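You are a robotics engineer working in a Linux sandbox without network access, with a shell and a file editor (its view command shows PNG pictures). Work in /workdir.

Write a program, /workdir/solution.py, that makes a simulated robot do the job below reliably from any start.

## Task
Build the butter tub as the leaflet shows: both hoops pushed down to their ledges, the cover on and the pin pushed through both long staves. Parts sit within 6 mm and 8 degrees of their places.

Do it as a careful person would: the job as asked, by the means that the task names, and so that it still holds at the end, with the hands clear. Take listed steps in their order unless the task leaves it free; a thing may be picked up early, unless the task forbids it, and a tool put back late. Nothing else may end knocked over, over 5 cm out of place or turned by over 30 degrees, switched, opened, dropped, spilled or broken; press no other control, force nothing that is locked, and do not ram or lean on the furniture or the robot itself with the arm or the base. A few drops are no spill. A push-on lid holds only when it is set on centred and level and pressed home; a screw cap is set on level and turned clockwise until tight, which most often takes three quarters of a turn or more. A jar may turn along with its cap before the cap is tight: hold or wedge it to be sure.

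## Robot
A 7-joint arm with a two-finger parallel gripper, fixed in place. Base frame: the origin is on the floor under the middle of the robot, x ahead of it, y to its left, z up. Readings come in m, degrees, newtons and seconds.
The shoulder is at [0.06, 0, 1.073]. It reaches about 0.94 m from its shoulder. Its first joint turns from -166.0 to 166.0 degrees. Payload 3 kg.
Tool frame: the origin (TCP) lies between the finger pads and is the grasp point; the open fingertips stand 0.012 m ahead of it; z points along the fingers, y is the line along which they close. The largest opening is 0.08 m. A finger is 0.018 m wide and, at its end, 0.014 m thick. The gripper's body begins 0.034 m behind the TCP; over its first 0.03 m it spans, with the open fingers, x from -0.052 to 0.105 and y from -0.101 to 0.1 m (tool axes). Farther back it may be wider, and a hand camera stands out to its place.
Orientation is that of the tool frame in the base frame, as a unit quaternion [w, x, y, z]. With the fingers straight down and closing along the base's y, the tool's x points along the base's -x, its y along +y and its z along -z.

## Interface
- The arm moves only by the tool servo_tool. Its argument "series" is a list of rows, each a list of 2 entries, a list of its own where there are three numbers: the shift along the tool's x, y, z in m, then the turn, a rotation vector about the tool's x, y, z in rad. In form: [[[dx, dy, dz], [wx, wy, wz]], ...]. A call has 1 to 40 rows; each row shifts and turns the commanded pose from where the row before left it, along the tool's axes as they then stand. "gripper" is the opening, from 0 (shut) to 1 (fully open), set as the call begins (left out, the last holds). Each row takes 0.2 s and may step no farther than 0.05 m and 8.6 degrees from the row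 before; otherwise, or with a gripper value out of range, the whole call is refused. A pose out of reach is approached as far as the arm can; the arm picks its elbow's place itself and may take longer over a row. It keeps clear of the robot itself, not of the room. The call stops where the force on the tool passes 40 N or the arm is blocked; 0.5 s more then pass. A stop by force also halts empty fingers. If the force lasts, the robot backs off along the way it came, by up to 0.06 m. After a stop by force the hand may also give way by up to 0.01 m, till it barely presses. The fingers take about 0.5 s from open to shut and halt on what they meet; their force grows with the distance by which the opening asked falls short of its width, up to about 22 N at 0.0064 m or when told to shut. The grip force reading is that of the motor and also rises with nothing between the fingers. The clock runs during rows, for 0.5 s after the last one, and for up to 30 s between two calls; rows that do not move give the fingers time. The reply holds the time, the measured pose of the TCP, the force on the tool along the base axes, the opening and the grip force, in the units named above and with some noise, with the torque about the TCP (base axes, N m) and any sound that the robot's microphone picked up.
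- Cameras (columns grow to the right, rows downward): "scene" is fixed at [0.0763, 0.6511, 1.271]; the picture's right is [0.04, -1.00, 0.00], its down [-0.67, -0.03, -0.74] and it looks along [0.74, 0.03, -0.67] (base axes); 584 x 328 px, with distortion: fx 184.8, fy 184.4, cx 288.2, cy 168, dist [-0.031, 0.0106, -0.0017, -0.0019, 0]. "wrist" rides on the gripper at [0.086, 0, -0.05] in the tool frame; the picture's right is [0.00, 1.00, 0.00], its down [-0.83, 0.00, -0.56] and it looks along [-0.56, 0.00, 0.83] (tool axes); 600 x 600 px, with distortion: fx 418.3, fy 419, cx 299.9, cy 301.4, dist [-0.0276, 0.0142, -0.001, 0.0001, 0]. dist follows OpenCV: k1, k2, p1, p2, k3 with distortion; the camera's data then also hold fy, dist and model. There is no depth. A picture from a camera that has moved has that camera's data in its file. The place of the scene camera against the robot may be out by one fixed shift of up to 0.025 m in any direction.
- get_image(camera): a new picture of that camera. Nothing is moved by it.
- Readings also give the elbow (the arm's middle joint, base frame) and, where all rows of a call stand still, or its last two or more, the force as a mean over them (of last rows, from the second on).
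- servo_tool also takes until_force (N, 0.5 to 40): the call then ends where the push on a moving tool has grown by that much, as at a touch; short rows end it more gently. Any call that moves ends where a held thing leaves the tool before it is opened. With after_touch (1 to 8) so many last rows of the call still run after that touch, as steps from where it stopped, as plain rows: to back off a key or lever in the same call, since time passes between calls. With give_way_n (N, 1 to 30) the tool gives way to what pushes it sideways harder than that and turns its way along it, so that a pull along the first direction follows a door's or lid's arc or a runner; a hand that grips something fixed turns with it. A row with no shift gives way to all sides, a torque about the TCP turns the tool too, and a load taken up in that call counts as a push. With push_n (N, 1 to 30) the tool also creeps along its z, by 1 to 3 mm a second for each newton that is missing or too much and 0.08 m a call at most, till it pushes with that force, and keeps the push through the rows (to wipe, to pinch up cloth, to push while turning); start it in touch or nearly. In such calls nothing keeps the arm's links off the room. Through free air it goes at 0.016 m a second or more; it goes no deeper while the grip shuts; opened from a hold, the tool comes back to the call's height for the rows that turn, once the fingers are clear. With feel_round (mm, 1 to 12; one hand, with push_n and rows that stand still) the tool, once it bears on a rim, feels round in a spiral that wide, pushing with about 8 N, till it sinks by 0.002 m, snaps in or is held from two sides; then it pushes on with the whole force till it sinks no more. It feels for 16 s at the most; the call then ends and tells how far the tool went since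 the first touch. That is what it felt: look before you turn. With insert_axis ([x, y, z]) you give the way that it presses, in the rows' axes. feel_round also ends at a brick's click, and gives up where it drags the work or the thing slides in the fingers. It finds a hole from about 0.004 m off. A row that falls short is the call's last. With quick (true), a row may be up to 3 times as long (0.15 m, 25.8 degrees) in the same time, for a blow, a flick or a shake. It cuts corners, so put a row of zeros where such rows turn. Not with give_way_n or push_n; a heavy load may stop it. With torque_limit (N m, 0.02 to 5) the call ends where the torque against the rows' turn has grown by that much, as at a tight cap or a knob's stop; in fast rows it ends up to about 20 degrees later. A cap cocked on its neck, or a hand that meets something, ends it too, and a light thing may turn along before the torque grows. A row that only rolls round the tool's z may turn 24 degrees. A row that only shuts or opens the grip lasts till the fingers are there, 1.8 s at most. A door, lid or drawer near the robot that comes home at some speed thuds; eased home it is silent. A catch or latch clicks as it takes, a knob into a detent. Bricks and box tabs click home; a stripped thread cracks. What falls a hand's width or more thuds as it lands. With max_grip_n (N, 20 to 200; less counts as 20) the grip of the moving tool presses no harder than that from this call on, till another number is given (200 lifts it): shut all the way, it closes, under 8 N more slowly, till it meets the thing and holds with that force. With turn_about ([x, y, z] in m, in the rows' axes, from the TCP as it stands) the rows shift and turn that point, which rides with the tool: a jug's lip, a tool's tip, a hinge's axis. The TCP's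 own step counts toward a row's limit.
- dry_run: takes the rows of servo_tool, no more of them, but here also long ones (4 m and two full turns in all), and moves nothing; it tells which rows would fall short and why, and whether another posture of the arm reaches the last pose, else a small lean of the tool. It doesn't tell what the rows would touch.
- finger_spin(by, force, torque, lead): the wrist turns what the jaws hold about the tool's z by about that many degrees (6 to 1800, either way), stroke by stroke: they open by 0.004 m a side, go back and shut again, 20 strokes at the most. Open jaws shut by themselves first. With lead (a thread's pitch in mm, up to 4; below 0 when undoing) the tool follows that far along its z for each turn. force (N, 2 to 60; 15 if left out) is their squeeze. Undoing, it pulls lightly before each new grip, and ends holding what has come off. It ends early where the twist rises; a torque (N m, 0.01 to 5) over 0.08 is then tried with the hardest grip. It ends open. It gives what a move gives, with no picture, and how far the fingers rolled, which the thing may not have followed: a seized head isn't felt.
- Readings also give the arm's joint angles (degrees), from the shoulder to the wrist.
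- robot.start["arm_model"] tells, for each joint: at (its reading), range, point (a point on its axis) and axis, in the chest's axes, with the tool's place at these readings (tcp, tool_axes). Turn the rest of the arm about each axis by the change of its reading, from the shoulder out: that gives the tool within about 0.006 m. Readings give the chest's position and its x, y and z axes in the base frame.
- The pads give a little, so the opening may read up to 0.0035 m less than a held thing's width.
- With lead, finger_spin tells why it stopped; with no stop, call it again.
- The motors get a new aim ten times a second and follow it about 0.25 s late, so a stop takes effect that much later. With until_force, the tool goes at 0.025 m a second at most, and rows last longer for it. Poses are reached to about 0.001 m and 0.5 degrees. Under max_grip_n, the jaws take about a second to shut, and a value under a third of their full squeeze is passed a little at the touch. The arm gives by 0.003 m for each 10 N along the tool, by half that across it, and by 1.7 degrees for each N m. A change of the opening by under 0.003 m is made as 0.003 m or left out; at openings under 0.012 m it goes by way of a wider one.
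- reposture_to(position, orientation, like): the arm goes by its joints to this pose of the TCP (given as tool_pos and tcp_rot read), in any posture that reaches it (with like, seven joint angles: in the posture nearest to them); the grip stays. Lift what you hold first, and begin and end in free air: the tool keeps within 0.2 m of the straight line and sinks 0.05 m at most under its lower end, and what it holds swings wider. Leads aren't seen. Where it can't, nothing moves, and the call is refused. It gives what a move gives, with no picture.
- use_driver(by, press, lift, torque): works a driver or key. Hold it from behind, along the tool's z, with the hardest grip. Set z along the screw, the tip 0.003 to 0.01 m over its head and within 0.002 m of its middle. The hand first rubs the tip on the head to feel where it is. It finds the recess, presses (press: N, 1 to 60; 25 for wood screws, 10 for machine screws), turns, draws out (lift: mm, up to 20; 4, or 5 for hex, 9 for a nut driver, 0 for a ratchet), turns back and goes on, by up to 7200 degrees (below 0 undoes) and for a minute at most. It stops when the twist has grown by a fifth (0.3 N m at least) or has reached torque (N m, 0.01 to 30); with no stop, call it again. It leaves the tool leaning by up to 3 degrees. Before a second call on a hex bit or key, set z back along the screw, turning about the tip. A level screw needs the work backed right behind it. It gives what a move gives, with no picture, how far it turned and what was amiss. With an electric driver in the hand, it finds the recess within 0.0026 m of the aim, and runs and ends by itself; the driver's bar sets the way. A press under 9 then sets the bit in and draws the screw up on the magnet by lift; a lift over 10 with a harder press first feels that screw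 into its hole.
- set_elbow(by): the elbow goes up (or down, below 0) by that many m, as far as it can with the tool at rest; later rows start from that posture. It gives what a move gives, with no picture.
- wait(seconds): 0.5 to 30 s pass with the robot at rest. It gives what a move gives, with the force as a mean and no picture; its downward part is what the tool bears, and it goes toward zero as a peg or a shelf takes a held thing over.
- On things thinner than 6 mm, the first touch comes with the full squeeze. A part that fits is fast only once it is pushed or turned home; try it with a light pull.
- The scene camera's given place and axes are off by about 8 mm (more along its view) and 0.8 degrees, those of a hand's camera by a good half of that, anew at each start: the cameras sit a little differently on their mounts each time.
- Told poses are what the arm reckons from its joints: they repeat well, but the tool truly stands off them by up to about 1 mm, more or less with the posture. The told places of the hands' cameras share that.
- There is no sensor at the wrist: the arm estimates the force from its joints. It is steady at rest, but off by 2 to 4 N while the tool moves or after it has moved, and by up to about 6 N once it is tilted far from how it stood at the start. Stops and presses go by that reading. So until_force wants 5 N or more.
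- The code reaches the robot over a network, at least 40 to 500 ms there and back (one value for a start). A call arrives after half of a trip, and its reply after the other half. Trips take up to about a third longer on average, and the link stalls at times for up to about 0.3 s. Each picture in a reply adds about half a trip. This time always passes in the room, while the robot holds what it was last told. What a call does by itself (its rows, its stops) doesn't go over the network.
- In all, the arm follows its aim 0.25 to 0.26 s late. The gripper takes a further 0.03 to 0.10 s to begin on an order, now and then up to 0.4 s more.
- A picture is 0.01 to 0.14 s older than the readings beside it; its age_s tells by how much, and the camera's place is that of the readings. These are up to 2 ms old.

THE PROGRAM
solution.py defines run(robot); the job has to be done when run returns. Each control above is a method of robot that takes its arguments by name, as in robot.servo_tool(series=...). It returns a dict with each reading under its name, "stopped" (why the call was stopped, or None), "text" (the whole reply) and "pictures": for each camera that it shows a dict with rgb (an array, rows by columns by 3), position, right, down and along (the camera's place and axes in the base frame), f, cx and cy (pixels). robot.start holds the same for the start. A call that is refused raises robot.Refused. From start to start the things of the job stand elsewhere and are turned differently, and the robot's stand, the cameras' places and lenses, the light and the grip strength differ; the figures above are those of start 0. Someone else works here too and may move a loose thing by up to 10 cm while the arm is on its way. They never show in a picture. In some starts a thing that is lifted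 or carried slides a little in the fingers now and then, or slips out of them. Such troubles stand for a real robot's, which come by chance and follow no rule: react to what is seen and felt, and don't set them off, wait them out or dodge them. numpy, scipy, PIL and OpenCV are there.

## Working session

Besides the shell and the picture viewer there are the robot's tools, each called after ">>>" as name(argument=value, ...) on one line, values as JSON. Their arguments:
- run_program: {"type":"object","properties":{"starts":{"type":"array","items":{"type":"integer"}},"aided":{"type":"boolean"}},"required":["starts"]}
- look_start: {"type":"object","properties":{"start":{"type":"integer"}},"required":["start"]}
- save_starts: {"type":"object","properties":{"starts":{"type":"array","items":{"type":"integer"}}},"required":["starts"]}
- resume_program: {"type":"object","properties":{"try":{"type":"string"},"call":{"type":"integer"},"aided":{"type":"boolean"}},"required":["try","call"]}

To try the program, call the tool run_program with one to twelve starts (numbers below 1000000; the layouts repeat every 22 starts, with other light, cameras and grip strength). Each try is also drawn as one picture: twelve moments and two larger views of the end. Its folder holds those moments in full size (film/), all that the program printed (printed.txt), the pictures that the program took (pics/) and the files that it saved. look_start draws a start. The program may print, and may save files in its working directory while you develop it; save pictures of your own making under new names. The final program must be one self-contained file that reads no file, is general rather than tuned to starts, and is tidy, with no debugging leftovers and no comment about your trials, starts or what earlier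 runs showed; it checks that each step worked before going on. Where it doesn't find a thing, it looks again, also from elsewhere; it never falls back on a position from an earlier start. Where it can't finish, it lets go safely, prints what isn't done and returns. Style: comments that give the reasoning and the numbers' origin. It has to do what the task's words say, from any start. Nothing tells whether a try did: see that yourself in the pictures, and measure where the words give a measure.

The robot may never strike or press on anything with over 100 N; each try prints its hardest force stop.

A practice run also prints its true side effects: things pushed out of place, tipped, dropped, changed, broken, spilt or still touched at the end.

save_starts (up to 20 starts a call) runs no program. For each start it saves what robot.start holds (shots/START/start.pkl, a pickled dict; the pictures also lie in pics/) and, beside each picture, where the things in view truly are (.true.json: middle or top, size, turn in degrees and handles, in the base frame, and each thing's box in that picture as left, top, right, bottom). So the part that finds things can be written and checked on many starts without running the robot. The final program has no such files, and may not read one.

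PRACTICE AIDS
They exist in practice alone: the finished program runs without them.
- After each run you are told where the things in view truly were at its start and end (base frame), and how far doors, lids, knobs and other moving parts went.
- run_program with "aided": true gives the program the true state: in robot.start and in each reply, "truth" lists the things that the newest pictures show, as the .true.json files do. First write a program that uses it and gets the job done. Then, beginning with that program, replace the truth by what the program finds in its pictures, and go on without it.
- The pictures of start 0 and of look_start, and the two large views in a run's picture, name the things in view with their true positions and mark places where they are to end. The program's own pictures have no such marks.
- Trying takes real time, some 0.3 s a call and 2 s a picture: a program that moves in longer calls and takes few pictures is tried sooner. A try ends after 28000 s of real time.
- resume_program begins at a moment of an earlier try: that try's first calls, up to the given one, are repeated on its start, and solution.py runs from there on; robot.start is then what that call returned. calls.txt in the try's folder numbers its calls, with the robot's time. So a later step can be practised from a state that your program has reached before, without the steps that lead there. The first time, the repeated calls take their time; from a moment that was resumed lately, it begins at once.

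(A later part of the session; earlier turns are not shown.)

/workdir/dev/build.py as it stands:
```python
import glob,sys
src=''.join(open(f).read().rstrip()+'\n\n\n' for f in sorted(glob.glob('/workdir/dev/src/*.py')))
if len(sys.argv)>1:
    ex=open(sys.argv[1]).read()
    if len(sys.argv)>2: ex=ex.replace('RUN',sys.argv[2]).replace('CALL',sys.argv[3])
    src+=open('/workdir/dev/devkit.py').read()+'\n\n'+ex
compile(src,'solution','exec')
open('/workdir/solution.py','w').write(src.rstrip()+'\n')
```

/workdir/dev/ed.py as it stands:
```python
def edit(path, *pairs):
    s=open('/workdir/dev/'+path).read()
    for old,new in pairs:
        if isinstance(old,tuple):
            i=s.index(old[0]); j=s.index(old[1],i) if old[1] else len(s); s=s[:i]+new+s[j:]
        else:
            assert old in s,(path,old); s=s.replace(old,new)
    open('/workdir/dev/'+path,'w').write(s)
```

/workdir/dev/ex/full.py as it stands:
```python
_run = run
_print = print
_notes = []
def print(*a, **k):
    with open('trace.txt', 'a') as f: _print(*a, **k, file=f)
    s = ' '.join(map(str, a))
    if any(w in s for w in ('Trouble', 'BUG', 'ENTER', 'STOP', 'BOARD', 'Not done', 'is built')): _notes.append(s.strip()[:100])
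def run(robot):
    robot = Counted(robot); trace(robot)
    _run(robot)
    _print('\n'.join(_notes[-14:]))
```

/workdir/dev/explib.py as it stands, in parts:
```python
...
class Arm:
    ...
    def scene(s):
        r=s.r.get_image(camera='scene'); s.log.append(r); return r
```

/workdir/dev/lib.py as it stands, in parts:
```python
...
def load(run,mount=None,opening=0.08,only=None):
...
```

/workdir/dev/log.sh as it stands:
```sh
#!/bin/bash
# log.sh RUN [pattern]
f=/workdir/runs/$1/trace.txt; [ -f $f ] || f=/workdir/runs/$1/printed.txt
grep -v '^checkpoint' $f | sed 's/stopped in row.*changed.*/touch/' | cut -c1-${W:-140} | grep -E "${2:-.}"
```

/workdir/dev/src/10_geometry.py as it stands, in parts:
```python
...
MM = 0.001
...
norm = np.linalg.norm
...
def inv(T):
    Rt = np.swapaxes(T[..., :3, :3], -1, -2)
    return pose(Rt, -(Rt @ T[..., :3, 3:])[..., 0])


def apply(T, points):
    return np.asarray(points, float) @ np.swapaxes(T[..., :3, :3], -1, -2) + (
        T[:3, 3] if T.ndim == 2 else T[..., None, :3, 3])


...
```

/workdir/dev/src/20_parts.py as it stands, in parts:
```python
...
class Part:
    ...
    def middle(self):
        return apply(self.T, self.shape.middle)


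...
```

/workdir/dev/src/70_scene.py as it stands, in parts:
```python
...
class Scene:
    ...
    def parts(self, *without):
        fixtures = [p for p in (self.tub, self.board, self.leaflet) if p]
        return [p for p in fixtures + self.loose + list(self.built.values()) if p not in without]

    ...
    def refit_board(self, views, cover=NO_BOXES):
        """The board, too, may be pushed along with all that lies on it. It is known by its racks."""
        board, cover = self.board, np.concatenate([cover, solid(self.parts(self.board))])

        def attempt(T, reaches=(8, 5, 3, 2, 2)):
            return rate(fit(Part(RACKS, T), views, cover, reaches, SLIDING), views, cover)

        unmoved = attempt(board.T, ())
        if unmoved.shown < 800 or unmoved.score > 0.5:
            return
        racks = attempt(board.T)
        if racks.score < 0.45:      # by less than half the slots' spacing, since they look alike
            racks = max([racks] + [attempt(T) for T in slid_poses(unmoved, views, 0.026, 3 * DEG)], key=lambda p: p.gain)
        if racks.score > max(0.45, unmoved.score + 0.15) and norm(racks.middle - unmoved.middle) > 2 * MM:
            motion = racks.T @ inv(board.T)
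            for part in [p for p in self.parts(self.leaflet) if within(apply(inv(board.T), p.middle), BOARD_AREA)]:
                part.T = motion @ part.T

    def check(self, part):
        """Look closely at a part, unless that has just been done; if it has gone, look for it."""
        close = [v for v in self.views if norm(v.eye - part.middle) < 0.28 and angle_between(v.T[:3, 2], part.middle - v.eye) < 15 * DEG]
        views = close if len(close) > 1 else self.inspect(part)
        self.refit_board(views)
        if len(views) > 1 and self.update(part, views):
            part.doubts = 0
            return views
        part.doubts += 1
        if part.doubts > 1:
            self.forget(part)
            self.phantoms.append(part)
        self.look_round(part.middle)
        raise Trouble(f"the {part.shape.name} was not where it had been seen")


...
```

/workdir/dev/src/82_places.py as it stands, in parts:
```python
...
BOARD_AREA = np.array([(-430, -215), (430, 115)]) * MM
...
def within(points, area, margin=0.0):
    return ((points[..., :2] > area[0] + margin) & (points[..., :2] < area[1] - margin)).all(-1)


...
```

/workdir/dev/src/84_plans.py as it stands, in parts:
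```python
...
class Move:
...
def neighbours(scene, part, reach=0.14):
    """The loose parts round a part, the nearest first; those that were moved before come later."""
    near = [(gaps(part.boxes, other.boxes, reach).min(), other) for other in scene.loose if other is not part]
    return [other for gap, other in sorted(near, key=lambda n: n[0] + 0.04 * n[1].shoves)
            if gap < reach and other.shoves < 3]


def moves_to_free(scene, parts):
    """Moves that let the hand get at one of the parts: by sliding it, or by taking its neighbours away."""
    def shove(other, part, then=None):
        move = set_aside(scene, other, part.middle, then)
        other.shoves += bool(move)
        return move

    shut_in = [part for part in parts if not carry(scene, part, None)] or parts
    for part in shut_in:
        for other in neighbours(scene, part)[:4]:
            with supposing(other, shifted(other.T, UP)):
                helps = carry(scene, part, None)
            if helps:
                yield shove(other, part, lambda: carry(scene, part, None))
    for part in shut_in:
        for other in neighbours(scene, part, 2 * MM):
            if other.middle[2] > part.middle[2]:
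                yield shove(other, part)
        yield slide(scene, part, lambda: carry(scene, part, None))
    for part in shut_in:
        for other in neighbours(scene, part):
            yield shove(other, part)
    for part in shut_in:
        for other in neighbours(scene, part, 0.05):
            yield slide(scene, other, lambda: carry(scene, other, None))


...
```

```bash
cd /workdir; W=170 dev/log.sh 037_start11 | head -30; ls start0/pics shots 2>/dev/null | head -30; python - <<'EOF'
import json,glob
f=sorted(glob.glob('/workdir/shots/*/pics/*scene.true.json'))[0]; print(f)
d=json.load(open(f)); 
for x in (d if isinstance(d,list) else d.get('things',d)): print(x)
EOF
```

```text
[832 t1226 c1] MOVE cover (375,53,16) up [-0.  0.  1.] -> cover (-0,-1,138) c0.1
   update cover True s0.77 2 [-0.1  0.1 -0.1] [ 0.2 -0.2 -0.3]
  take w16 at [ 0.  0. 32.] way [ 0.  0. -1.] down -1.00 
   glance [ 0.1 -0.  -0. ]
   held s0.65   [849 t1245 c2] in hand gap 15.5 True [ 0.1 -0.8  0.2] [-0.1  0.1 -0. ]
   held s0.69   [853 t1251 c2] in hand gap 15.5 True [ 0.4  0.7 -0.4] [ 0.  -0.2  0.2]
   tub True s0.62 [ 0.2 -0.   0. ] [ 0.  -0.   0.1]
   held s0.71   [856 t1255 c2] in hand gap 15.5 True [-0.1  0.1  0. ] [ 0.1 -0.  -0. ]
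   tub True s0.61 [-0.  0.  0.] [ 0. -0.  0.]
   held s0.61   [859 t1258 c2] in hand gap 15.5 True [-0.2  0.1 -0.2] [ 0.   0.1 -0. ]
   tub True s0.57 [ 0.1 -0.1 -0. ] [ 0. -0.  0.]
   held s0.62   [862 t1263 c3] in hand gap 15.5 True [-0.  -0.1  0.2] [-0.1  0.1 -0.2]
   tub True s0.52 [-0.1  0.3  0. ] [ 0. -0.  0.]
   feel short 7.8 F [0.5 0.7 1.7] touch
   held s0.61   [865 t1266 c3] in hand gap 15.5 True [ 0.3 -0.5 -0.3] [-0. -0. -0.]
   tub True s0.47 [-0.1  0.2 -0. ] [ 0. -0.  0.]
   tub True s0.61 [-0.1 -0.2 -0. ] [ 0. -0. -0.]
   tub True s0.65 [-0.  0.  0.] [-0. -0.  0.]
  TUB doubt [] 0:0.76(-2.7,0.1) 1:0.77(-2.0,0.4) 2:0.80(-1.9,0.0) 3:0.61(-1.5,-0.2) 4:0.62(-1.6,-0.2) 5:0.72(-1.9,-0.3) 6:0.65(-1.8,-0.1) 7:0.78(-1.8,-0.4) 8:0.62(-2.2,-0
   update cover True s0.65 3 [ 0.3 -0.1  0.1] [ 0.  -0.1  0.1]
   tub True s0.56 [-0.2 -0.2  0. ] [ 0.  -0.  -0.2]
   tub True s0.56 [0. 0. 0.] [ 0. -0.  0.]
  TUB doubt [] 0:0.64(-2.7,-0.0) 1:0.77(-2.0,0.4) 2:0.80(-1.9,0.0) 3:0.61(-1.5,-0.2) 4:0.62(-1.6,-0.2) 5:0.58(-1.8,-0.1) 6:0.65(-1.8,-0.1) 7:0.78(-1.8,-0.4) 8:0.62(-2.2,-
[885 t1289 c5] MOVE pin (-14,-160,17) up [-1.   -0.01 -0.  ] -> pin (4,-1,163) c0.2
   BOARD moved [-1.3  1.9 -0. ] [-0.   0.   0.1]
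   update pin True s0.79 2 [-0.2 -0.6  0. ] [ 0.3  0.1 -0.8]
  take w20 at [ -4.   0. 163.] way [ 0.79  0.   -0.62] down -0.79 
   glance [0.  0.2 0.1]
   held s0.77   [906 t1316 c6] in hand gap 18.5 True [0.1 0.3 0.4] [0.2 0.5 0. ]
   held s0.81   [911 t1322 c6] in hand gap 18.5 True [ 0.1 -0.2  0.3] [-0.1 -0.2  0. ]
shots:
0
1
10
11
12
13
14
15
16
17
18
19
2
20
21
22
23
24
25
3
4
44
45
5
6
7
8
9

/workdir/shots/0/pics/000_scene.true.json
{'name': 'long stave', 'centre': [0.381, 0.594, 0.734], 'size': [0.014, 0.042, 0.18], 'yaw': 12.0, 'tilt': 94, 'foot_top_z': [0.72, 0.749], 'box': [288, 206, 329, 255]}
{'name': 'short stave', 'centre': [0.177, 0.463, 0.731], 'size': [0.014, 0.042, 0.125], 'yaw': -53.0, 'tilt': 94, 'foot_top_z': [0.712, 0.75], 'box': [342, 281, 401, 335]}
{'name': 'short stave', 'centre': [0.421, 0.486, 0.754], 'size': [0.014, 0.042, 0.125], 'yaw': -147.0, 'tilt': 72, 'foot_top_z': [0.727, 0.782], 'box': [330, 203, 361, 229]}
{'name': 'short stave', 'centre': [0.349, 0.367, 0.753], 'size': [0.014, 0.042, 0.125], 'yaw': -148.0, 'tilt': 73, 'foot_top_z': [0.727, 0.779], 'box': [370, 221, 412, 257]}
{'name': 'short stave', 'centre': [0.483, 0.135, 0.746], 'size': [0.014, 0.042, 0.125], 'yaw': 120.0, 'tilt': 90, 'foot_top_z': [0.728, 0.764], 'box': [421, 188, 464, 222]}
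{'name': 'long stave', 'centre': [0.245, 0.66, 0.727], 'size': [0.014, 0.042, 0.18], 'yaw': -30.0, 'tilt': 90, 'foot_top_z': [0.72, 0.734], 'box': [254, 251, 318, 305]}
{'name': 'short stave', 'centre': [0.477, 0.227, 0.736], 'size': [0.014, 0.042, 0.125], 'yaw': 48.0, 'tilt': 93, 'foot_top_z': [0.725, 0.748], 'box': [396, 198, 422, 216]}
{'name': 'short stave', 'centre': [0.402, 0.523, 0.792], 'size': [0.014, 0.042, 0.125], 'yaw': -112.0, 'tilt': 0, 'foot_top_z': [0.73, 0.855], 'box': [328, 196, 339, 229]}
{'name': 'short stave', 'centre': [0.457, 0.205, 0.753], 'size': [0.014, 0.042, 0.125], 'yaw': 139.0, 'tilt': 74, 'foot_top_z': [0.728, 0.777], 'box': [414, 193, 437, 227]}
{'name': 'short stave', 'centre': [0.5, 0.316, 0.792], 'size': [0.014, 0.042, 0.125], 'yaw': -115.0, 'tilt': 0, 'foot_top_z': [0.73, 0.855], 'box': [384, 174, 399, 206]}
{'name': 'light hoop', 'centre': [0.735, 0.149, 0.738], 'size': [0.142, 0.142, 0.017], 'yaw': -45.0, 'tilt': 0, 'foot_top_z': [0.73, 0.747], 'box': [388, 149, 424, 172]}
{'name': 'dark hoop', 'centre': [0.756, -0.138, 0.738], 'size': [0.136, 0.136, 0.017], 'yaw': -125.0, 'tilt': 0, 'foot_top_z': [0.73, 0.747], 'box': [448, 148, 487, 170]}
{'name': 'tub cover', 'centre': [0.897, 0.043, 0.746], 'size': [0.107, 0.126, 0.032], 'yaw': -67.0, 'tilt': 0, 'foot_top_z': [0.73, 0.762], 'box': [400, 133, 427, 148]}
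{'name': 'locking pin', 'centre': [0.575, 0.455, 0.733], 'size': [0.173, 0.019, 0.019], 'yaw': -128.0, 'tilt': 6, 'foot_top_z': [0.715, 0.752], 'box': [324, 176, 367, 197]}
{'name': 'stave board', 'centre': [0.559, 0.219, 0.736], 'size': [0.86, 0.33, 0.032], 'yaw': -45.0, 'tilt': 0, 'foot_top_z': [0.72, 0.752], 'box': [296, 139, 480, 333]}
{'name': 'tub bottom', 'centre': [0.594, 0.255, 0.744], 'size': [0.149, 0.148, 0.028], 'yaw': -45.0, 'tilt': 0, 'foot_top_z': [0.73, 0.758], 'box': [373, 166, 417, 198]}
```

View /workdir/runs/037_start11/film.png

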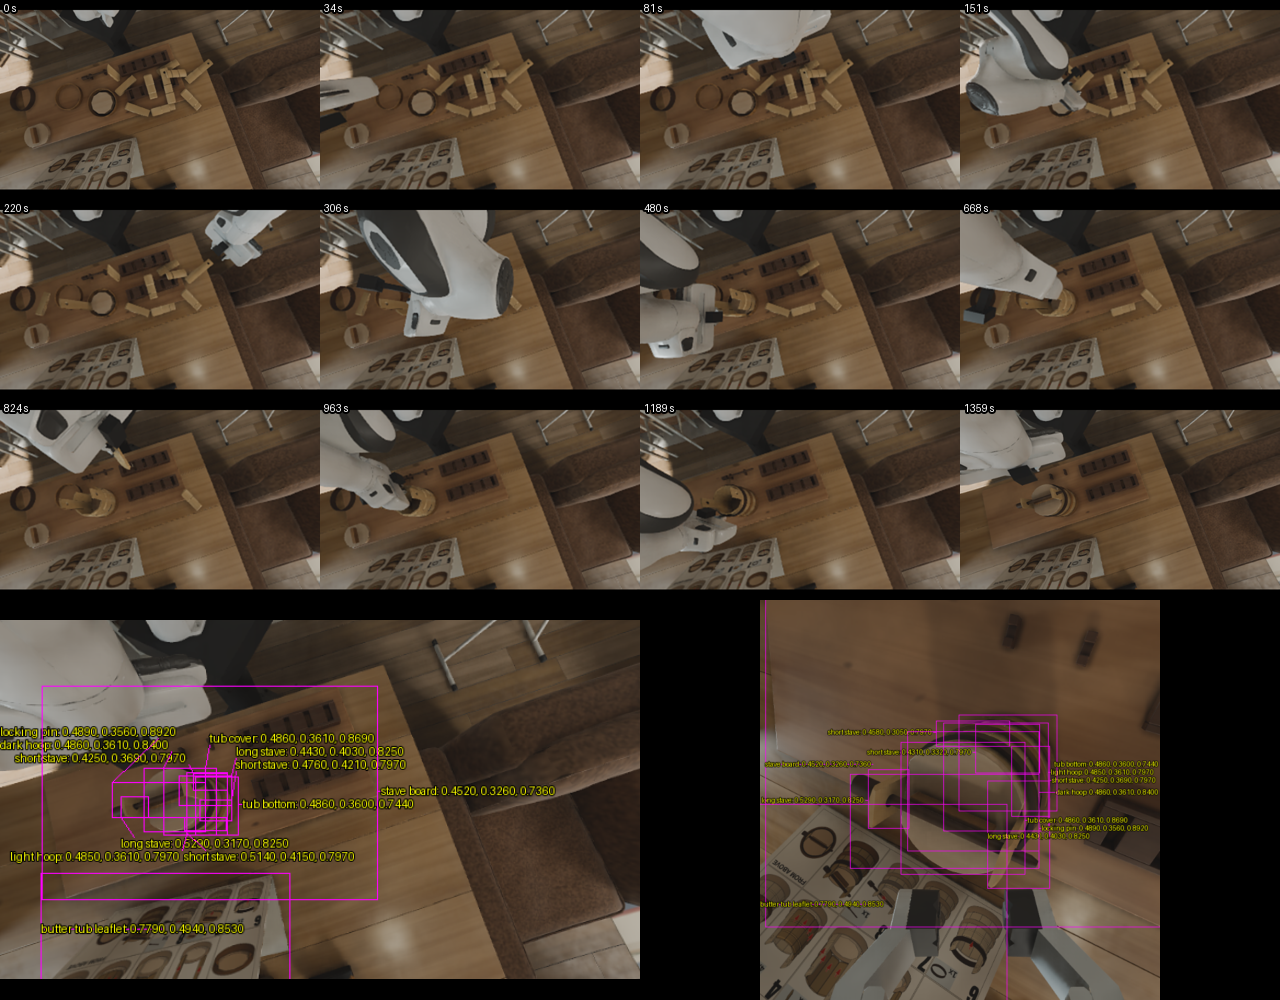

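```bash
cd /workdir/dev; cat > e1.py <<'EOF'
from ed import edit
edit('src/70_scene.py', (("        if racks.score > max(0.45", "    def check(self"), '''        moved = norm(racks.middle - unmoved.middle)
        if racks.score > max(0.45, unmoved.score + 0.15) and moved > 2 * MM:
            # A small shift may be an old one, and the tub is looked at far more often than the racks.
            kept = [self.leaflet] + [self.tub, *self.built.values()] * int(moved < 4 * MM)
            motion = racks.T @ inv(board.T)
            for part in [p for p in self.parts(*kept) if within(apply(inv(board.T), p.middle), BOARD_AREA)]:
                part.T = motion @ part.T

'''))
edit('src/84_plans.py', ('''        for other in neighbours(scene, part):
            yield shove(other, part)
''','''        for other in neighbours(scene, part):
            if other.middle[2] > scene.floor + 0.04 or other in neighbours(scene, part, 0.04):
                yield shove(other, part)
'''))
EOF
python e1.py; python build.py ex/full.py
```

```text
(no output)
```

>>> run_program(starts=[12,13,14,15,16,17], aided=true)

```text
start 12: the program ran to its end; ended at 2512 s after 1370 calls; force stops 1, the hardest at 40 N; side effects: none; picture: runs/038_start12/film.png
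truly, at the start (base frame, m): long stave middle [0.157, 0.596, 0.733], turned 178.0 degrees; short stave middle [0.423, 0.333, 0.736], turned 172.0 degrees; short stave middle [0.192, 0.634, 0.727], turned 176.0 degrees; short stave middle [0.496, 0.377, 0.736], turned -77.0 degrees; short stave middle [0.504, 0.47, 0.736], turned -150.0 degrees; long stave middle [0.257, 0.578, 0.748], turned 130.0 degrees; short stave middle [0.41, 0.266, 0.792], turned 106.0 degrees; short stave middle [0.465, 0.525, 0.736], turned 39.0 degrees; short stave middle [0.394, 0.41, 0.757], turned -135.0 degrees; short stave middle [0.344, 0.575, 0.755], turned 45.0 degrees; light hoop middle [0.7, 0.184, 0.738], turned -45.0 degrees; dark hoop middle [0.76, -0.049, 0.738], turned 147.0 degrees; tub cover middle [0.856, 0.115, 0.746], turned -140.0 degrees; locking pin middle [0.557, 0.128, 0.738], turned -36.0 degrees; tub bottom middle [0.559, 0.29, 0.744], turned -45.0 degrees; stave board middle [0.523, 0.255, 0.736], turned -45.0 degrees
truly, at the end (base frame, m): long stave middle [0.58, 0.267, 0.825], turned -45.0 degrees; short stave middle [0.509, 0.256, 0.797], turned -117.0 degrees; long stave middle [0.494, 0.355, 0.825], turned 134.0 degrees; short stave middle [0.529, 0.372, 0.797], turned 99.0 degrees; short stave middle [0.482, 0.283, 0.797], turned -154.0 degrees; short stave middle [0.566, 0.365, 0.797], turned 63.0 degrees; short stave middle [0.477, 0.321, 0.797], turned 171.0 degrees; light hoop middle [0.538, 0.312, 0.798], turned -44.0 degrees; dark hoop middle [0.537, 0.312, 0.84], turned 160.0 degrees; tub cover middle [0.537, 0.312, 0.869], turned 134.0 degrees; locking pin middle [0.542, 0.307, 0.892], turned -46.0 degrees; tub bottom middle [0.538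, 0.31, 0.744], turned -45.0 degrees; stave board middle [0.523, 0.254, 0.736], turned -45.0 degrees
[729 t1328 c85] Trouble: seen closely, the short stave cannot be taken as planned
[748 t1366 c88] STOP servo_tool [-1.1 -1.6  2.1] stopped in row 15: the force on the tool passed its
[758 t1384 c89] Trouble: seen closely, the short stave cannot be taken as planned
[784 t1434 c93] Trouble: seen closely, the short stave cannot be taken as planned
BOARD moved [-0.1 -2.8  0. ] [ 0. -0. -0.]
BOARD moved [-0.5  2.6 -0. ] [-0.   0.   0.3]
[1216 t2253 c118] ENTER FAILED
[1223 t2263 c119] ENTER FAILED
[1230 t2273 c119] ENTER FAILED
[1243 t2294 c119] ENTER FAILED
[1246 t2297 c120] Trouble: the tub is not where it was
[1313 t2421 c126] ENTER FAILED
[1332 t2454 c127] ENTER FAILED
The tub is built.

start 13: the program ran to its end; ended at 1396 s after 982 calls; force stops 0; side effects: none; picture: runs/038_start13/film.png
truly, at the start (base frame, m): long stave middle [0.439, -0.161, 0.759], turned -45.0 degrees; short stave middle [0.366, -0.287, 0.792], turned -28.0 degrees; short stave middle [0.572, -0.311, 0.74], turned 10.0 degrees; short stave middle [0.322, -0.418, 0.765], turned 63.0 degrees; short stave middle [0.487, -0.347, 0.755], turned 122.0 degrees; long stave middle [0.518, -0.426, 0.737], turned -68.0 degrees; short stave middle [0.187, -0.434, 0.736], turned -9.0 degrees; short stave middle [0.508, -0.083, 0.782], turned -119.0 degrees; short stave middle [0.562, -0.14, 0.734], turned -143.0 degrees; short stave middle [0.633, -0.225, 0.737], turned 94.0 degrees; light hoop middle [0.187, -0.649, 0.738], turned -116.0 degrees; dark hoop middle [-0.008, -0.559, 0.738], turned 92.0 degrees; tub cover middle [0.02, -0.831, 0.746], turned -44.0 degrees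; locking pin middle [0.186, -0.365, 0.747], turned -135.0 degrees; stave board middle [0.255, -0.453, 0.736], turned -135.0 degrees; tub bottom middle [0.29, -0.488, 0.744], turned -135.0 degrees
truly, at the end (base frame, m): long stave middle [0.247, -0.532, 0.825], turned -135.0 degrees; short stave middle [0.235, -0.46, 0.797], turned 153.0 degrees; short stave middle [0.351, -0.479, 0.797], turned 9.0 degrees; long stave middle [0.334, -0.445, 0.825], turned 45.0 degrees; short stave middle [0.262, -0.434, 0.797], turned 117.0 degrees; short stave middle [0.3, -0.428, 0.797], turned 81.0 degrees; light hoop middle [0.291, -0.488, 0.797], turned 36.0 degrees; dark hoop middle [0.291, -0.488, 0.84], turned -163.0 degrees; tub cover middle [0.29, -0.488, 0.869], turned -135.0 degrees; locking pin middle [0.288, -0.492, 0.892], turned -135.0 degrees; tub bottom middle [0.29, -0.488, 0.744], turned -135.0 degrees; stave board middle [0.255, -0.453, 0.736], turned -135.0 degrees; butter tub leaflet middle [0.367, -0.777, 0.853], turned -131.0 degrees
BOARD moved [1.6 1.3 0. ] [-0.   0.   0.1]
BOARD moved [-1.4 -1.6 -0. ] [ 0.   0.  -0.2]
The tub is built.

start 14: the program ran to its end; ended at 1944 s after 1102 calls; force stops 0; side effects: none; picture: runs/038_start14/film.png
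truly, at the start (base frame, m): long stave middle [0.326, 0.494, 0.765], turned 45.0 degrees; short stave middle [0.107, 0.79, 0.726], turned 22.0 degrees; short stave middle [0.259, 0.407, 0.759], turned -90.0 degrees; short stave middle [0.122, 0.619, 0.747], turned -84.0 degrees; short stave middle [0.112, 0.694, 0.732], turned -90.0 degrees; long stave middle [0.194, 0.441, 0.759], turned 47.0 degrees; short stave middle [0.187, 0.49, 0.759], turned -166.0 degrees; short stave middle [0.027, 0.604, 0.729], turned -44.0 degrees; short stave middle [0.238, 0.741, 0.736], turned 76.0 degrees; short stave middle [0.31, 0.635, 0.736], turned -171.0 degrees; light hoop middle [0.594, 0.29, 0.738], turned -45.0 degrees; dark hoop middle [0.513, 0.116, 0.738], turned -16.0 degrees; tub cover middle [0.766, 0.147, 0.746], turned 28.0 degrees; locking pin middle [0.33, 0.292, 0.747], turned -45.0 degrees; stave board middle [0.417, 0.361, 0.736], turned -45.0 degrees; tub bottom middle [0.452, 0.396, 0.744], turned -45.0 degrees
truly, at the end (base frame, m): long stave middle [0.409, 0.44, 0.825], turned 135.0 degrees; short stave middle [0.462, 0.336, 0.797], turned -81.0 degrees; short stave middle [0.392, 0.407, 0.797], turned 171.0 degrees; long stave middle [0.495, 0.354, 0.825], turned -46.0 degrees; short stave middle [0.424, 0.342, 0.797], turned -117.0 degrees; short stave middle [0.397, 0.369, 0.797], turned -153.0 degrees; light hoop middle [0.453, 0.398, 0.797], turned -14.0 degrees; dark hoop middle [0.453, 0.398, 0.84], turned -164.0 degrees; tub cover middle [0.453, 0.398, 0.869], turned 135.0 degrees; locking pin middle [0.456, 0.394, 0.892], turned -45.0 degrees; tub bottom middle [0.452, 0.397, 0.744], turned -45.0 degrees; stave board middle [0.417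, 0.361, 0.736], turned -45.0 degrees
[168 t290 c53] Trouble: seen closely, the short stave cannot be taken as planned
[242 t423 c57] Trouble: the fingers did not get hold of the short stave
[270 t461 c61] Trouble: the short stave was not where it had been seen
[276 t472 c61] Trouble: seen closely, the short stave cannot be taken as planned
[530 t922 c76] Trouble: seen closely, the short stave cannot be taken as planned
The tub is built.

start 15: the program ran to its end; ended at 2332 s after 1544 calls; force stops 0; side effects: none; picture: runs/038_start15/film.png
truly, at the start (base frame, m): long stave middle [0.269, 0.763, 0.731], turned -85.0 degrees; short stave middle [0.559, 0.182, 0.736], turned 51.0 degrees; short stave middle [0.15, 0.638, 0.735], turned 8.0 degrees; short stave middle [0.605, 0.456, 0.736], turned 5.0 degrees; short stave middle [0.5, 0.549, 0.736], turned 122.0 degrees; long stave middle [0.353, 0.462, 0.735], turned 12.0 degrees; short stave middle [0.25, 0.734, 0.741], turned 78.0 degrees; short stave middle [0.229, 0.544, 0.756], turned -126.0 degrees; short stave middle [0.129, 0.584, 0.755], turned 137.0 degrees; short stave middle [0.183, 0.58, 0.756], turned -36.0 degrees; light hoop middle [0.665, 0.29, 0.738], turned -45.0 degrees; dark hoop middle [0.649, 0.055, 0.738], turned 152.0 degrees; tub cover middle [0.855, 0.103, 0.744], turned 162.0 degrees; locking pin middle [0.401, 0.292, 0.747], turned -45.0 degrees; stave board middle [0.488, 0.361, 0.736], turned -45.0 degrees
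truly, at the end (base frame, m): long stave middle [0.568, 0.353, 0.825], turned -44.0 degrees; short stave middle [0.462, 0.404, 0.797], turned 171.0 degrees; short stave middle [0.534, 0.335, 0.797], turned -81.0 degrees; short stave middle [0.605, 0.456, 0.736], turned 6.0 degrees; short stave middle [0.469, 0.366, 0.797], turned -152.0 degrees; long stave middle [0.479, 0.439, 0.825], turned 135.0 degrees; short stave middle [0.585, 0.388, 0.797], turned -9.0 degrees; short stave middle [0.578, 0.425, 0.797], turned 28.0 degrees; short stave middle [0.513, 0.457, 0.797], turned 99.0 degrees; short stave middle [0.55, 0.452, 0.797], turned 64.0 degrees; light hoop middle [0.64, 0.244, 0.738], turned 30.0 degrees; dark hoop middle [0.649, 0.055, 0.738], turned 152.0 degrees; tub cover middle [0.855, 0.102, 0.744], turned 162.0 degrees; locking pin middle [0.401, 0.292, 0.747], turned -45.0 degrees; stave board middle [0.488, 0.361, 0.736], turned -45.0 degrees
[363 t586 c63] ENTER FAILED
[367 t592 c64] ENTER FAILED
[371 t598 c64] ENTER FAILED
[371 t598 c64] Trouble: the long stave does not go in
BOARD moved [ 0.2 -2.3 -0. ] [-0.  -0.  -0.6]
[885 t1413 c96] Trouble: the short stave was not where it had been seen
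[1047 t1658 c114] Trouble: no short stave can be taken
[1125 t1761 c123] Trouble: no short stave can be taken
[1204 t1862 c132] Trouble: no short stave can be taken
[1279 t1960 c142] Trouble: no short stave can be taken
[1384 t2115 c159] Trouble: no short stave can be taken
[1463 t2217 c170] Trouble: no short stave can be taken
[1544 t2332 c181] Trouble: no short stave can be taken
Not done: the staves, putting the light hoop on, pushing the light hoop down, putting the dark hoop

start 16: the program ran to its end; ended at 845 s after 611 calls; force stops 0; side effects: tub stave on the floor; picture: runs/038_start16/film.png
truly, at the start (base frame, m): long stave middle [0.205, 0.741, 0.735], turned 92.0 degrees; short stave middle [0.162, 0.563, 0.751], turned -150.0 degrees; short stave middle [0.295, 0.506, 0.757], turned -135.0 degrees; short stave middle [0.406, 0.286, 0.736], turned 91.0 degrees; short stave middle [0.346, 0.445, 0.792], turned 102.0 degrees; long stave middle [0.014, 0.623, 0.733], turned -51.0 degrees; short stave middle [0.3, 0.764, 0.741], turned -12.0 degrees; short stave middle [0.031, 0.585, 0.735], turned -63.0 degrees; short stave middle [0.018, 0.667, 0.734], turned 122.0 degrees; short stave middle [0.315, 0.679, 0.736], turned -139.0 degrees; light hoop middle [0.594, 0.29, 0.738], turned -45.0 degrees; dark hoop middle [0.561, 0.088, 0.738], turned 125.0 degrees; tub cover middle [0.759, 0.153, 0.746], turned 156.0 degrees; locking pin middle [0.33, 0.292, 0.747], turned -45.0 degrees; stave board middle [0.417, 0.361, 0.736], turned -45.0 degrees; tub bottom middle [0.453, 0.396, 0.744], turned -45.0 degrees
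truly, at the end (base frame, m): long stave middle [0.567, 0.078, 0.751], turned 137.0 degrees; short stave middle [0.295, 0.506, 0.756], turned -135.0 degrees; short stave middle [0.464, 0.175, 0.736], turned -87.0 degrees; long stave middle [0.409, 0.44, 0.825], turned 135.0 degrees; short stave middle [0.441, 0.745, 0.726], turned 27.0 degrees; short stave middle [0.028, 0.585, 0.735], turned -66.0 degrees; short stave middle [0.246, 0.458, 0.759], turned 45.0 degrees; light hoop middle [0.594, 0.29, 0.738], turned -45.0 degrees; dark hoop middle [0.561, 0.088, 0.738], turned 125.0 degrees; tub cover middle [0.759, 0.154, 0.746], turned 156.0 degrees; locking pin middle [0.33, 0.292, 0.747], turned -45.0 degrees; tub bottom middle [0.453, 0.396, 0.744], turned -45.0 degrees; stave board middle [0.417, 0.361, 0.736], turned -45.0 degrees; butter tub leaflet middle [0.755, 0.497, 0.853], turned -33.0 degrees
[450 t619 c82] Trouble: seen closely, the short stave cannot be taken as planned
BOARD moved [-0.1  2.3 -0. ] [-0.   0.   0.4]
[528 t733 c89] ENTER FAILED
[532 t739 c90] ENTER FAILED
[537 t745 c90] ENTER FAILED
[542 t752 c91] ENTER FAILED
[546 t758 c91] ENTER FAILED
[550 t763 c92] ENTER FAILED
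[550 t763 c92] Trouble: the long stave does not go in
[554 t769 c92] ENTER FAILED
[564 t778 c93] ENTER FAILED
[570 t782 c93] Trouble: held as it is, the long stave cannot be put there
[570 t782 c94] Trouble: held as it is, the long stave cannot be put there
Not done: the staves, putting the light hoop on, pushing the light hoop down, putting the dark hoop

start 17: the program ran to its end; ended at 1883 s after 1281 calls; force stops 1, the hardest at 40 N; side effects: none; picture: runs/038_start17/film.png
truly, at the start (base frame, m): long stave middle [0.166, 0.539, 0.774], turned 116.0 degrees; short stave middle [0.295, 0.378, 0.759], turned -128.0 degrees; short stave middle [0.171, 0.69, 0.73], turned -30.0 degrees; short stave middle [0.229, 0.489, 0.755], turned 45.0 degrees; short stave middle [0.329, 0.72, 0.727], turned 134.0 degrees; long stave middle [0.231, 0.742, 0.735], turned 135.0 degrees; short stave middle [0.383, 0.397, 0.736], turned 94.0 degrees; short stave middle [0.059, 0.587, 0.728], turned -35.0 degrees; short stave middle [0.131, 0.533, 0.759], turned 44.0 degrees; short stave middle [0.327, 0.624, 0.737], turned 149.0 degrees; light hoop middle [0.676, 0.273, 0.738], turned 44.0 degrees; dark hoop middle [0.564, 0.09, 0.738], turned -36.0 degrees; tub cover middle [0.788, 0.048, 0.746], turned 175.0 degrees; locking pin middle [0.428, 0.227, 0.738], turned 127.0 degrees; stave board middle [0.453, 0.325, 0.736], turned -45.0 degrees; tub bottom middle [0.488, 0.361, 0.744], turned -45.0 degrees
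truly, at the end (base frame, m): long stave middle [0.531, 0.317, 0.825], turned -45.0 degrees; short stave middle [0.427, 0.37, 0.797], turned 171.0 degrees; short stave middle [0.459, 0.306, 0.798], turned -117.0 degrees; long stave middle [0.444, 0.404, 0.825], turned 135.0 degrees; short stave middle [0.478, 0.421, 0.797], turned 99.0 degrees; short stave middle [0.433, 0.333, 0.797], turned -153.0 degrees; light hoop middle [0.489, 0.361, 0.797], turned 73.0 degrees; dark hoop middle [0.489, 0.361, 0.84], turned -23.0 degrees; tub cover middle [0.488, 0.361, 0.869], turned 135.0 degrees; locking pin middle [0.492, 0.357, 0.892], turned -45.0 degrees; tub bottom middle [0.488, 0.36, 0.744], turned -45.0 degrees; stave board middle [0.452, 0.325, 0.736], turned -45.0 degrees
[364 t527 c60] Trouble: the short stave slipped out of the fingers
[600 t875 c73] STOP servo_tool [1.2 0.2 6.4] stopped in row 1: the force on the tool passed its limi
[604 t879 c74] Trouble: the short stave has slid to the ends of the fingers
[675 t981 c78] STOP servo_tool [ 0.4 -2.6  1. ] stopped in row 3: the held thing left the tool; the 
[702 t1016 c79] Trouble: the short stave slipped out of the fingers
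BOARD moved [-0.7 -4.1  0. ] [ 0.  -0.  -0.6]
BOARD moved [ 0.1  3.4 -0. ] [-0.   0.   0.4]
[792 t1150 c84] STOP servo_tool [ 1.5 -0.8  0. ] stopped in row 3: the held thing left the tool; the
[821 t1185 c85] Trouble: the short stave slipped out of the fingers
BOARD moved [ 1.8  1.8 -0. ] [-0.   0.   0.3]
[899 t1310 c89] Trouble: the tub is not where it was
BOARD moved [-2.2 -0.6 -0. ] [0. 0. 0.]
[1243 t1838 c108] ENTER FAILED
The tub is built.
```

```bash
cd /workdir/dev; W=230 ./log.sh 038_start15 'MOVE|Trouble|SEARCH|ENTER|STOP|BOARD|BUG|take'
```

```text
[97 t124 c42] SEARCH 27 missing {} strays 0 UNSEEN [('address label', [709.0, 81.0, 65.0], 0), ('pasta box', [699.0, -59.0, 20.0], 0), ('wrapped cheese', [679.0, -154.0, 10.0], 0)] UNTRUE []
[97 t124 c44] MOVE long stave (-168,-74,5) up [-1.   -0.06 -0.05] -> None (290,-50,5) c4.6
  take w42 at [-2.  0. 19.] way [0.98 0.   0.21] down -0.98 shallow
[121 t196 c46] MOVE long stave (290,-50,4) up [-1.    0.   -0.05] -> 5 (-64,-1,95) c1.5
  take w38 at [ -6.   0. 108.] way [ 1.  0. -0.] down -1.00 shallow
[156 t250 c48] MOVE short stave (-432,46,11) up [-0.97  0.23  0.11] -> None (-155,-135,63) c2.3
  take w38 at [ -2.   0. 109.] way [ 0.98  0.   -0.17] down -0.97 
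[181 t295 c50] MOVE short stave (-412,-146,25) up [ 0.87 -0.01  0.5 ] -> None (-210,-135,63) c2.2
  take w38 at [ 10.   0. 116.] way [-0.57  0.   -0.82] down -0.91 
[209 t341 c53] MOVE short stave (-436,-93,5) up [-0.99 -0.1  -0.14] -> None (-320,5,63) c3.1
[215 t350 c53] Trouble: seen closely, the short stave cannot be taken as planned
[215 t350 c55] MOVE long stave (-440,79,2) up [-0.98 -0.18  0.04] -> slide 22 (-478,79,-5) cinf
[261 t425 c57] SEARCH 7 missing {} strays 0 UNSEEN [] UNTRUE []
[261 t425 c57] Trouble: the long stave was not where it had been seen
[261 t425 c58] MOVE long stave (-471,85,-5) up [-1.   -0.04 -0.05] -> None (290,-50,5) c4.2
   BOARD moved [-0.2  2.2  0. ] [ 0.  -0.   0.5]
  take w40 at [-6.  0. 61.] way [0.91 0.   0.42] down -0.92 shallow
[288 t476 c60] MOVE long stave (290,-49,6) up [-1.    0.   -0.04] -> None (-210,5,90) c2.2
  take w40 at [-3.  1. 71.] way [ 0.94 -0.07 -0.34] down -0.92 shallow
  [316 t520 c61] ENTER FAILED
  [323 t528 c61] ENTER FAILED
  [328 t536 c62] ENTER FAILED
  [332 t542 c62] ENTER FAILED
  [336 t548 c62] ENTER FAILED
  [340 t555 c62] ENTER FAILED
[340 t555 c62] Trouble: the long stave does not go in
  [348 t565 c63] ENTER FAILED
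  [352 t571 c63] ENTER FAILED
  [356 t577 c63] ENTER FAILED
  [363 t586 c63] ENTER FAILED
  [367 t592 c64] ENTER FAILED
  [371 t598 c64] ENTER FAILED
[371 t598 c64] Trouble: the long stave does not go in
[396 t641 c66] MOVE long stave (-335,76,6) up [-1.    0.   -0.05] -> slide 0 (-327,84,5) cinf
[418 t677 c68] MOVE long stave (-330,83,5) up [-0.99  0.1  -0.05] -> None (-155,5,90) c2.7
  take w38 at [ -4.   1. 110.] way [ 0.98 -0.1  -0.17] down -0.98 shallow
[439 t712 c69] MOVE long stave (-155,5,90) up [-0. -0.  1.] -> 0 (64,-2,95) c0.4
   BOARD moved [ 0.2 -2.3 -0. ] [-0.  -0.  -0.6]
  take w8 at [  4.   0. 166.] way [ 0.  0. -1.] down -1.00 
[474 t765 c70] MOVE short stave (-154,-135,64) up [0. 0. 1.] -> 1 (51,40,68) c1.5
  take w8 at [  4.   4. 121.] way [ 0.   -0.1  -0.99] down -0.99 
[510 t820 c72] MOVE short stave (-209,-136,62) up [ 0. -0.  1.] -> 4 (-53,38,68) c1.5
  take w8 at [  4.  -4. 121.] way [ 0.    0.1  -0.99] down -0.99 
[544 t878 c74] MOVE short stave (-313,-104,26) up [-0.94  0.08  0.34] -> None (-265,5,63) c2.1
  take w38 at [  1.   0. 113.] way [ 0.69 -0.05 -0.72] down -0.90 
[574 t929 c75] MOVE short stave (-265,5,64) up [-0.  0.  1.] -> 2 (17,61,68) c0.5
  take w8 at [  4.   0. 111.] way [ 0.  0. -1.] down -1.00 
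[630 t1004 c79] SEARCH 7 missing {} strays 0 UNSEEN [] UNTRUE []
[630 t1004 c80] MOVE short stave (-370,-111,26) up [-1.   -0.07  0.  ] -> None (-210,-135,63) c2.7
  take w38 at [ -2.  -1. 108.] way [ 1.    0.07 -0.  ] down -1.00 shallow
[655 t1049 c81] MOVE short stave (-210,-135,64) up [ 0. -0.  1.] -> 3 (-21,60,68) c0.5
  take w8 at [  4.   0. 111.] way [ 0.  0. -1.] down -1.00 
[689 t1106 c83] MOVE short stave (177,-127,7) up [-0.99  0.08 -0.06] -> None (-155,-135,63) c3.0
  take w38 at [ -7.   1. 115.] way [ 0.86 -0.08 -0.5 ] down -0.83 shallow
[718 t1151 c84] MOVE short stave (-155,-135,62) up [-0.  0.  1.] -> 6 (-52,-40,68) c1.9
  take w8 at [  4.   8. 121.] way [ 0.  0. -1.] down -1.00 
[757 t1214 c86] MOVE short stave (-436,-94,5) up [-0.98 -0.07 -0.17] -> None (-265,-135,63) c2.5
  take w40 at [-4.  0. 85.] way [ 0.79  0.   -0.62] down -0.63 shallow
[784 t1258 c87] MOVE short stave (-265,-134,62) up [ 0. -0.  1.] -> 9 (53,-38,68) c1.5
  take w8 at [  4.  -4. 121.] way [ 0.    0.1  -0.99] down -0.99 
[839 t1340 c91] SEARCH 7 missing {} strays 0 UNSEEN [] UNTRUE []
[839 t1340 c94] MOVE short stave (-125,92,6) up [-0.99  0.1  -0.07] -> slide -10 (-133,84,6) cinf
[885 t1413 c96] SEARCH 7 missing {} strays 0 UNSEEN [] UNTRUE []
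[885 t1413 c96] Trouble: the short stave was not where it had been seen
[885 t1413 c98] MOVE short stave (-127,92,7) up [-1.   -0.05 -0.07] -> None (190,-150,6) c3.8
  take w42 at [-2.  0. 37.] way [0.98 0.   0.21] down -0.99 shallow
[912 t1461 c101] MOVE short stave (190,-150,6) up [-1.    0.   -0.09] -> None (-320,-135,63) c2.7
  take w40 at [-1.  1. 78.] way [ 0.98 -0.07 -0.17] down -0.98 shallow
[938 t1511 c102] MOVE short stave (-320,-135,63) up [0. 0. 1.] -> 7 (-18,-61,68) c0.5
  take w8 at [  4.   0. 111.] way [ 0.  0. -1.] down -1.00 
[1047 t1658 c114] SEARCH 22 missing {} strays 0 UNSEEN [('address label', [709.0, 83.0, 65.0], 0), ('wrapped cheese', [679.0, -153.0, 10.0], 0), ('pasta box', [699.0, -57.0, 20.0], 0)] UNTRUE []
[1047 t1658 c114] Trouble: no short stave can be taken
[1125 t1761 c123] SEARCH 22 missing {} strays 0 UNSEEN [('address label', [709.0, 83.0, 65.0], 0), ('pasta box', [699.0, -57.0, 20.0], 0), ('wrapped cheese', [679.0, -153.0, 10.0], 0)] UNTRUE []
[1125 t1761 c123] Trouble: no short stave can be taken
[1204 t1862 c132] SEARCH 22 missing {} strays 0 UNSEEN [('address label', [709.0, 83.0, 65.0], 0), ('wrapped cheese', [679.0, -153.0, 10.0], 0), ('pasta box', [699.0, -57.0, 20.0], 0)] UNTRUE []
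[1204 t1862 c132] Trouble: no short stave can be taken
[1279 t1960 c142] SEARCH 21 missing {} strays 2 UNSEEN [('address label', [709.0, 83.0, 65.0], 0), ('pasta box', [699.0, -57.0, 20.0], 0), ('wrapped cheese', [679.0, -153.0, 10.0], 0)] UNTRUE []
[1279 t1960 c142] Trouble: no short stave can be taken
[1279 t1960 c147] MOVE light hoop (175,25,8) up [-0. -0.  1.] -> None (190,-25,9) c2.7
  take w5 at [69.  0. 21.] way [ 0.  0. -1.] down -1.00 
[1384 t2115 c159] SEARCH 22 missing {} strays 1 UNSEEN [('address label', [709.0, 83.0, 65.0], 0), ('pasta box', [699.0, -57.0, 20.0], 0), ('wrapped cheese', [679.0, -153.0, 10.0], 0)] UNTRUE []
[1384 t2115 c159] Trouble: no short stave can be taken
[1463 t2217 c170] SEARCH 22 missing {} strays 0 UNSEEN [('address label', [709.0, 83.0, 65.0], 0), ('wrapped cheese', [679.0, -153.0, 10.0], 0), ('pasta box', [699.0, -57.0, 20.0], 0)] UNTRUE []
[1463 t2217 c170] Trouble: no short stave can be taken
[1544 t2332 c181] SEARCH 21 missing {} strays 0 UNSEEN [('address label', [709.0, 83.0, 65.0], 0), ('pasta box', [699.0, -57.0, 20.0], 0), ('wrapped cheese', [679.0, -153.0, 10.0], 0)] UNTRUE []
[1544 t2332 c181] Trouble: no short stave can be taken
```

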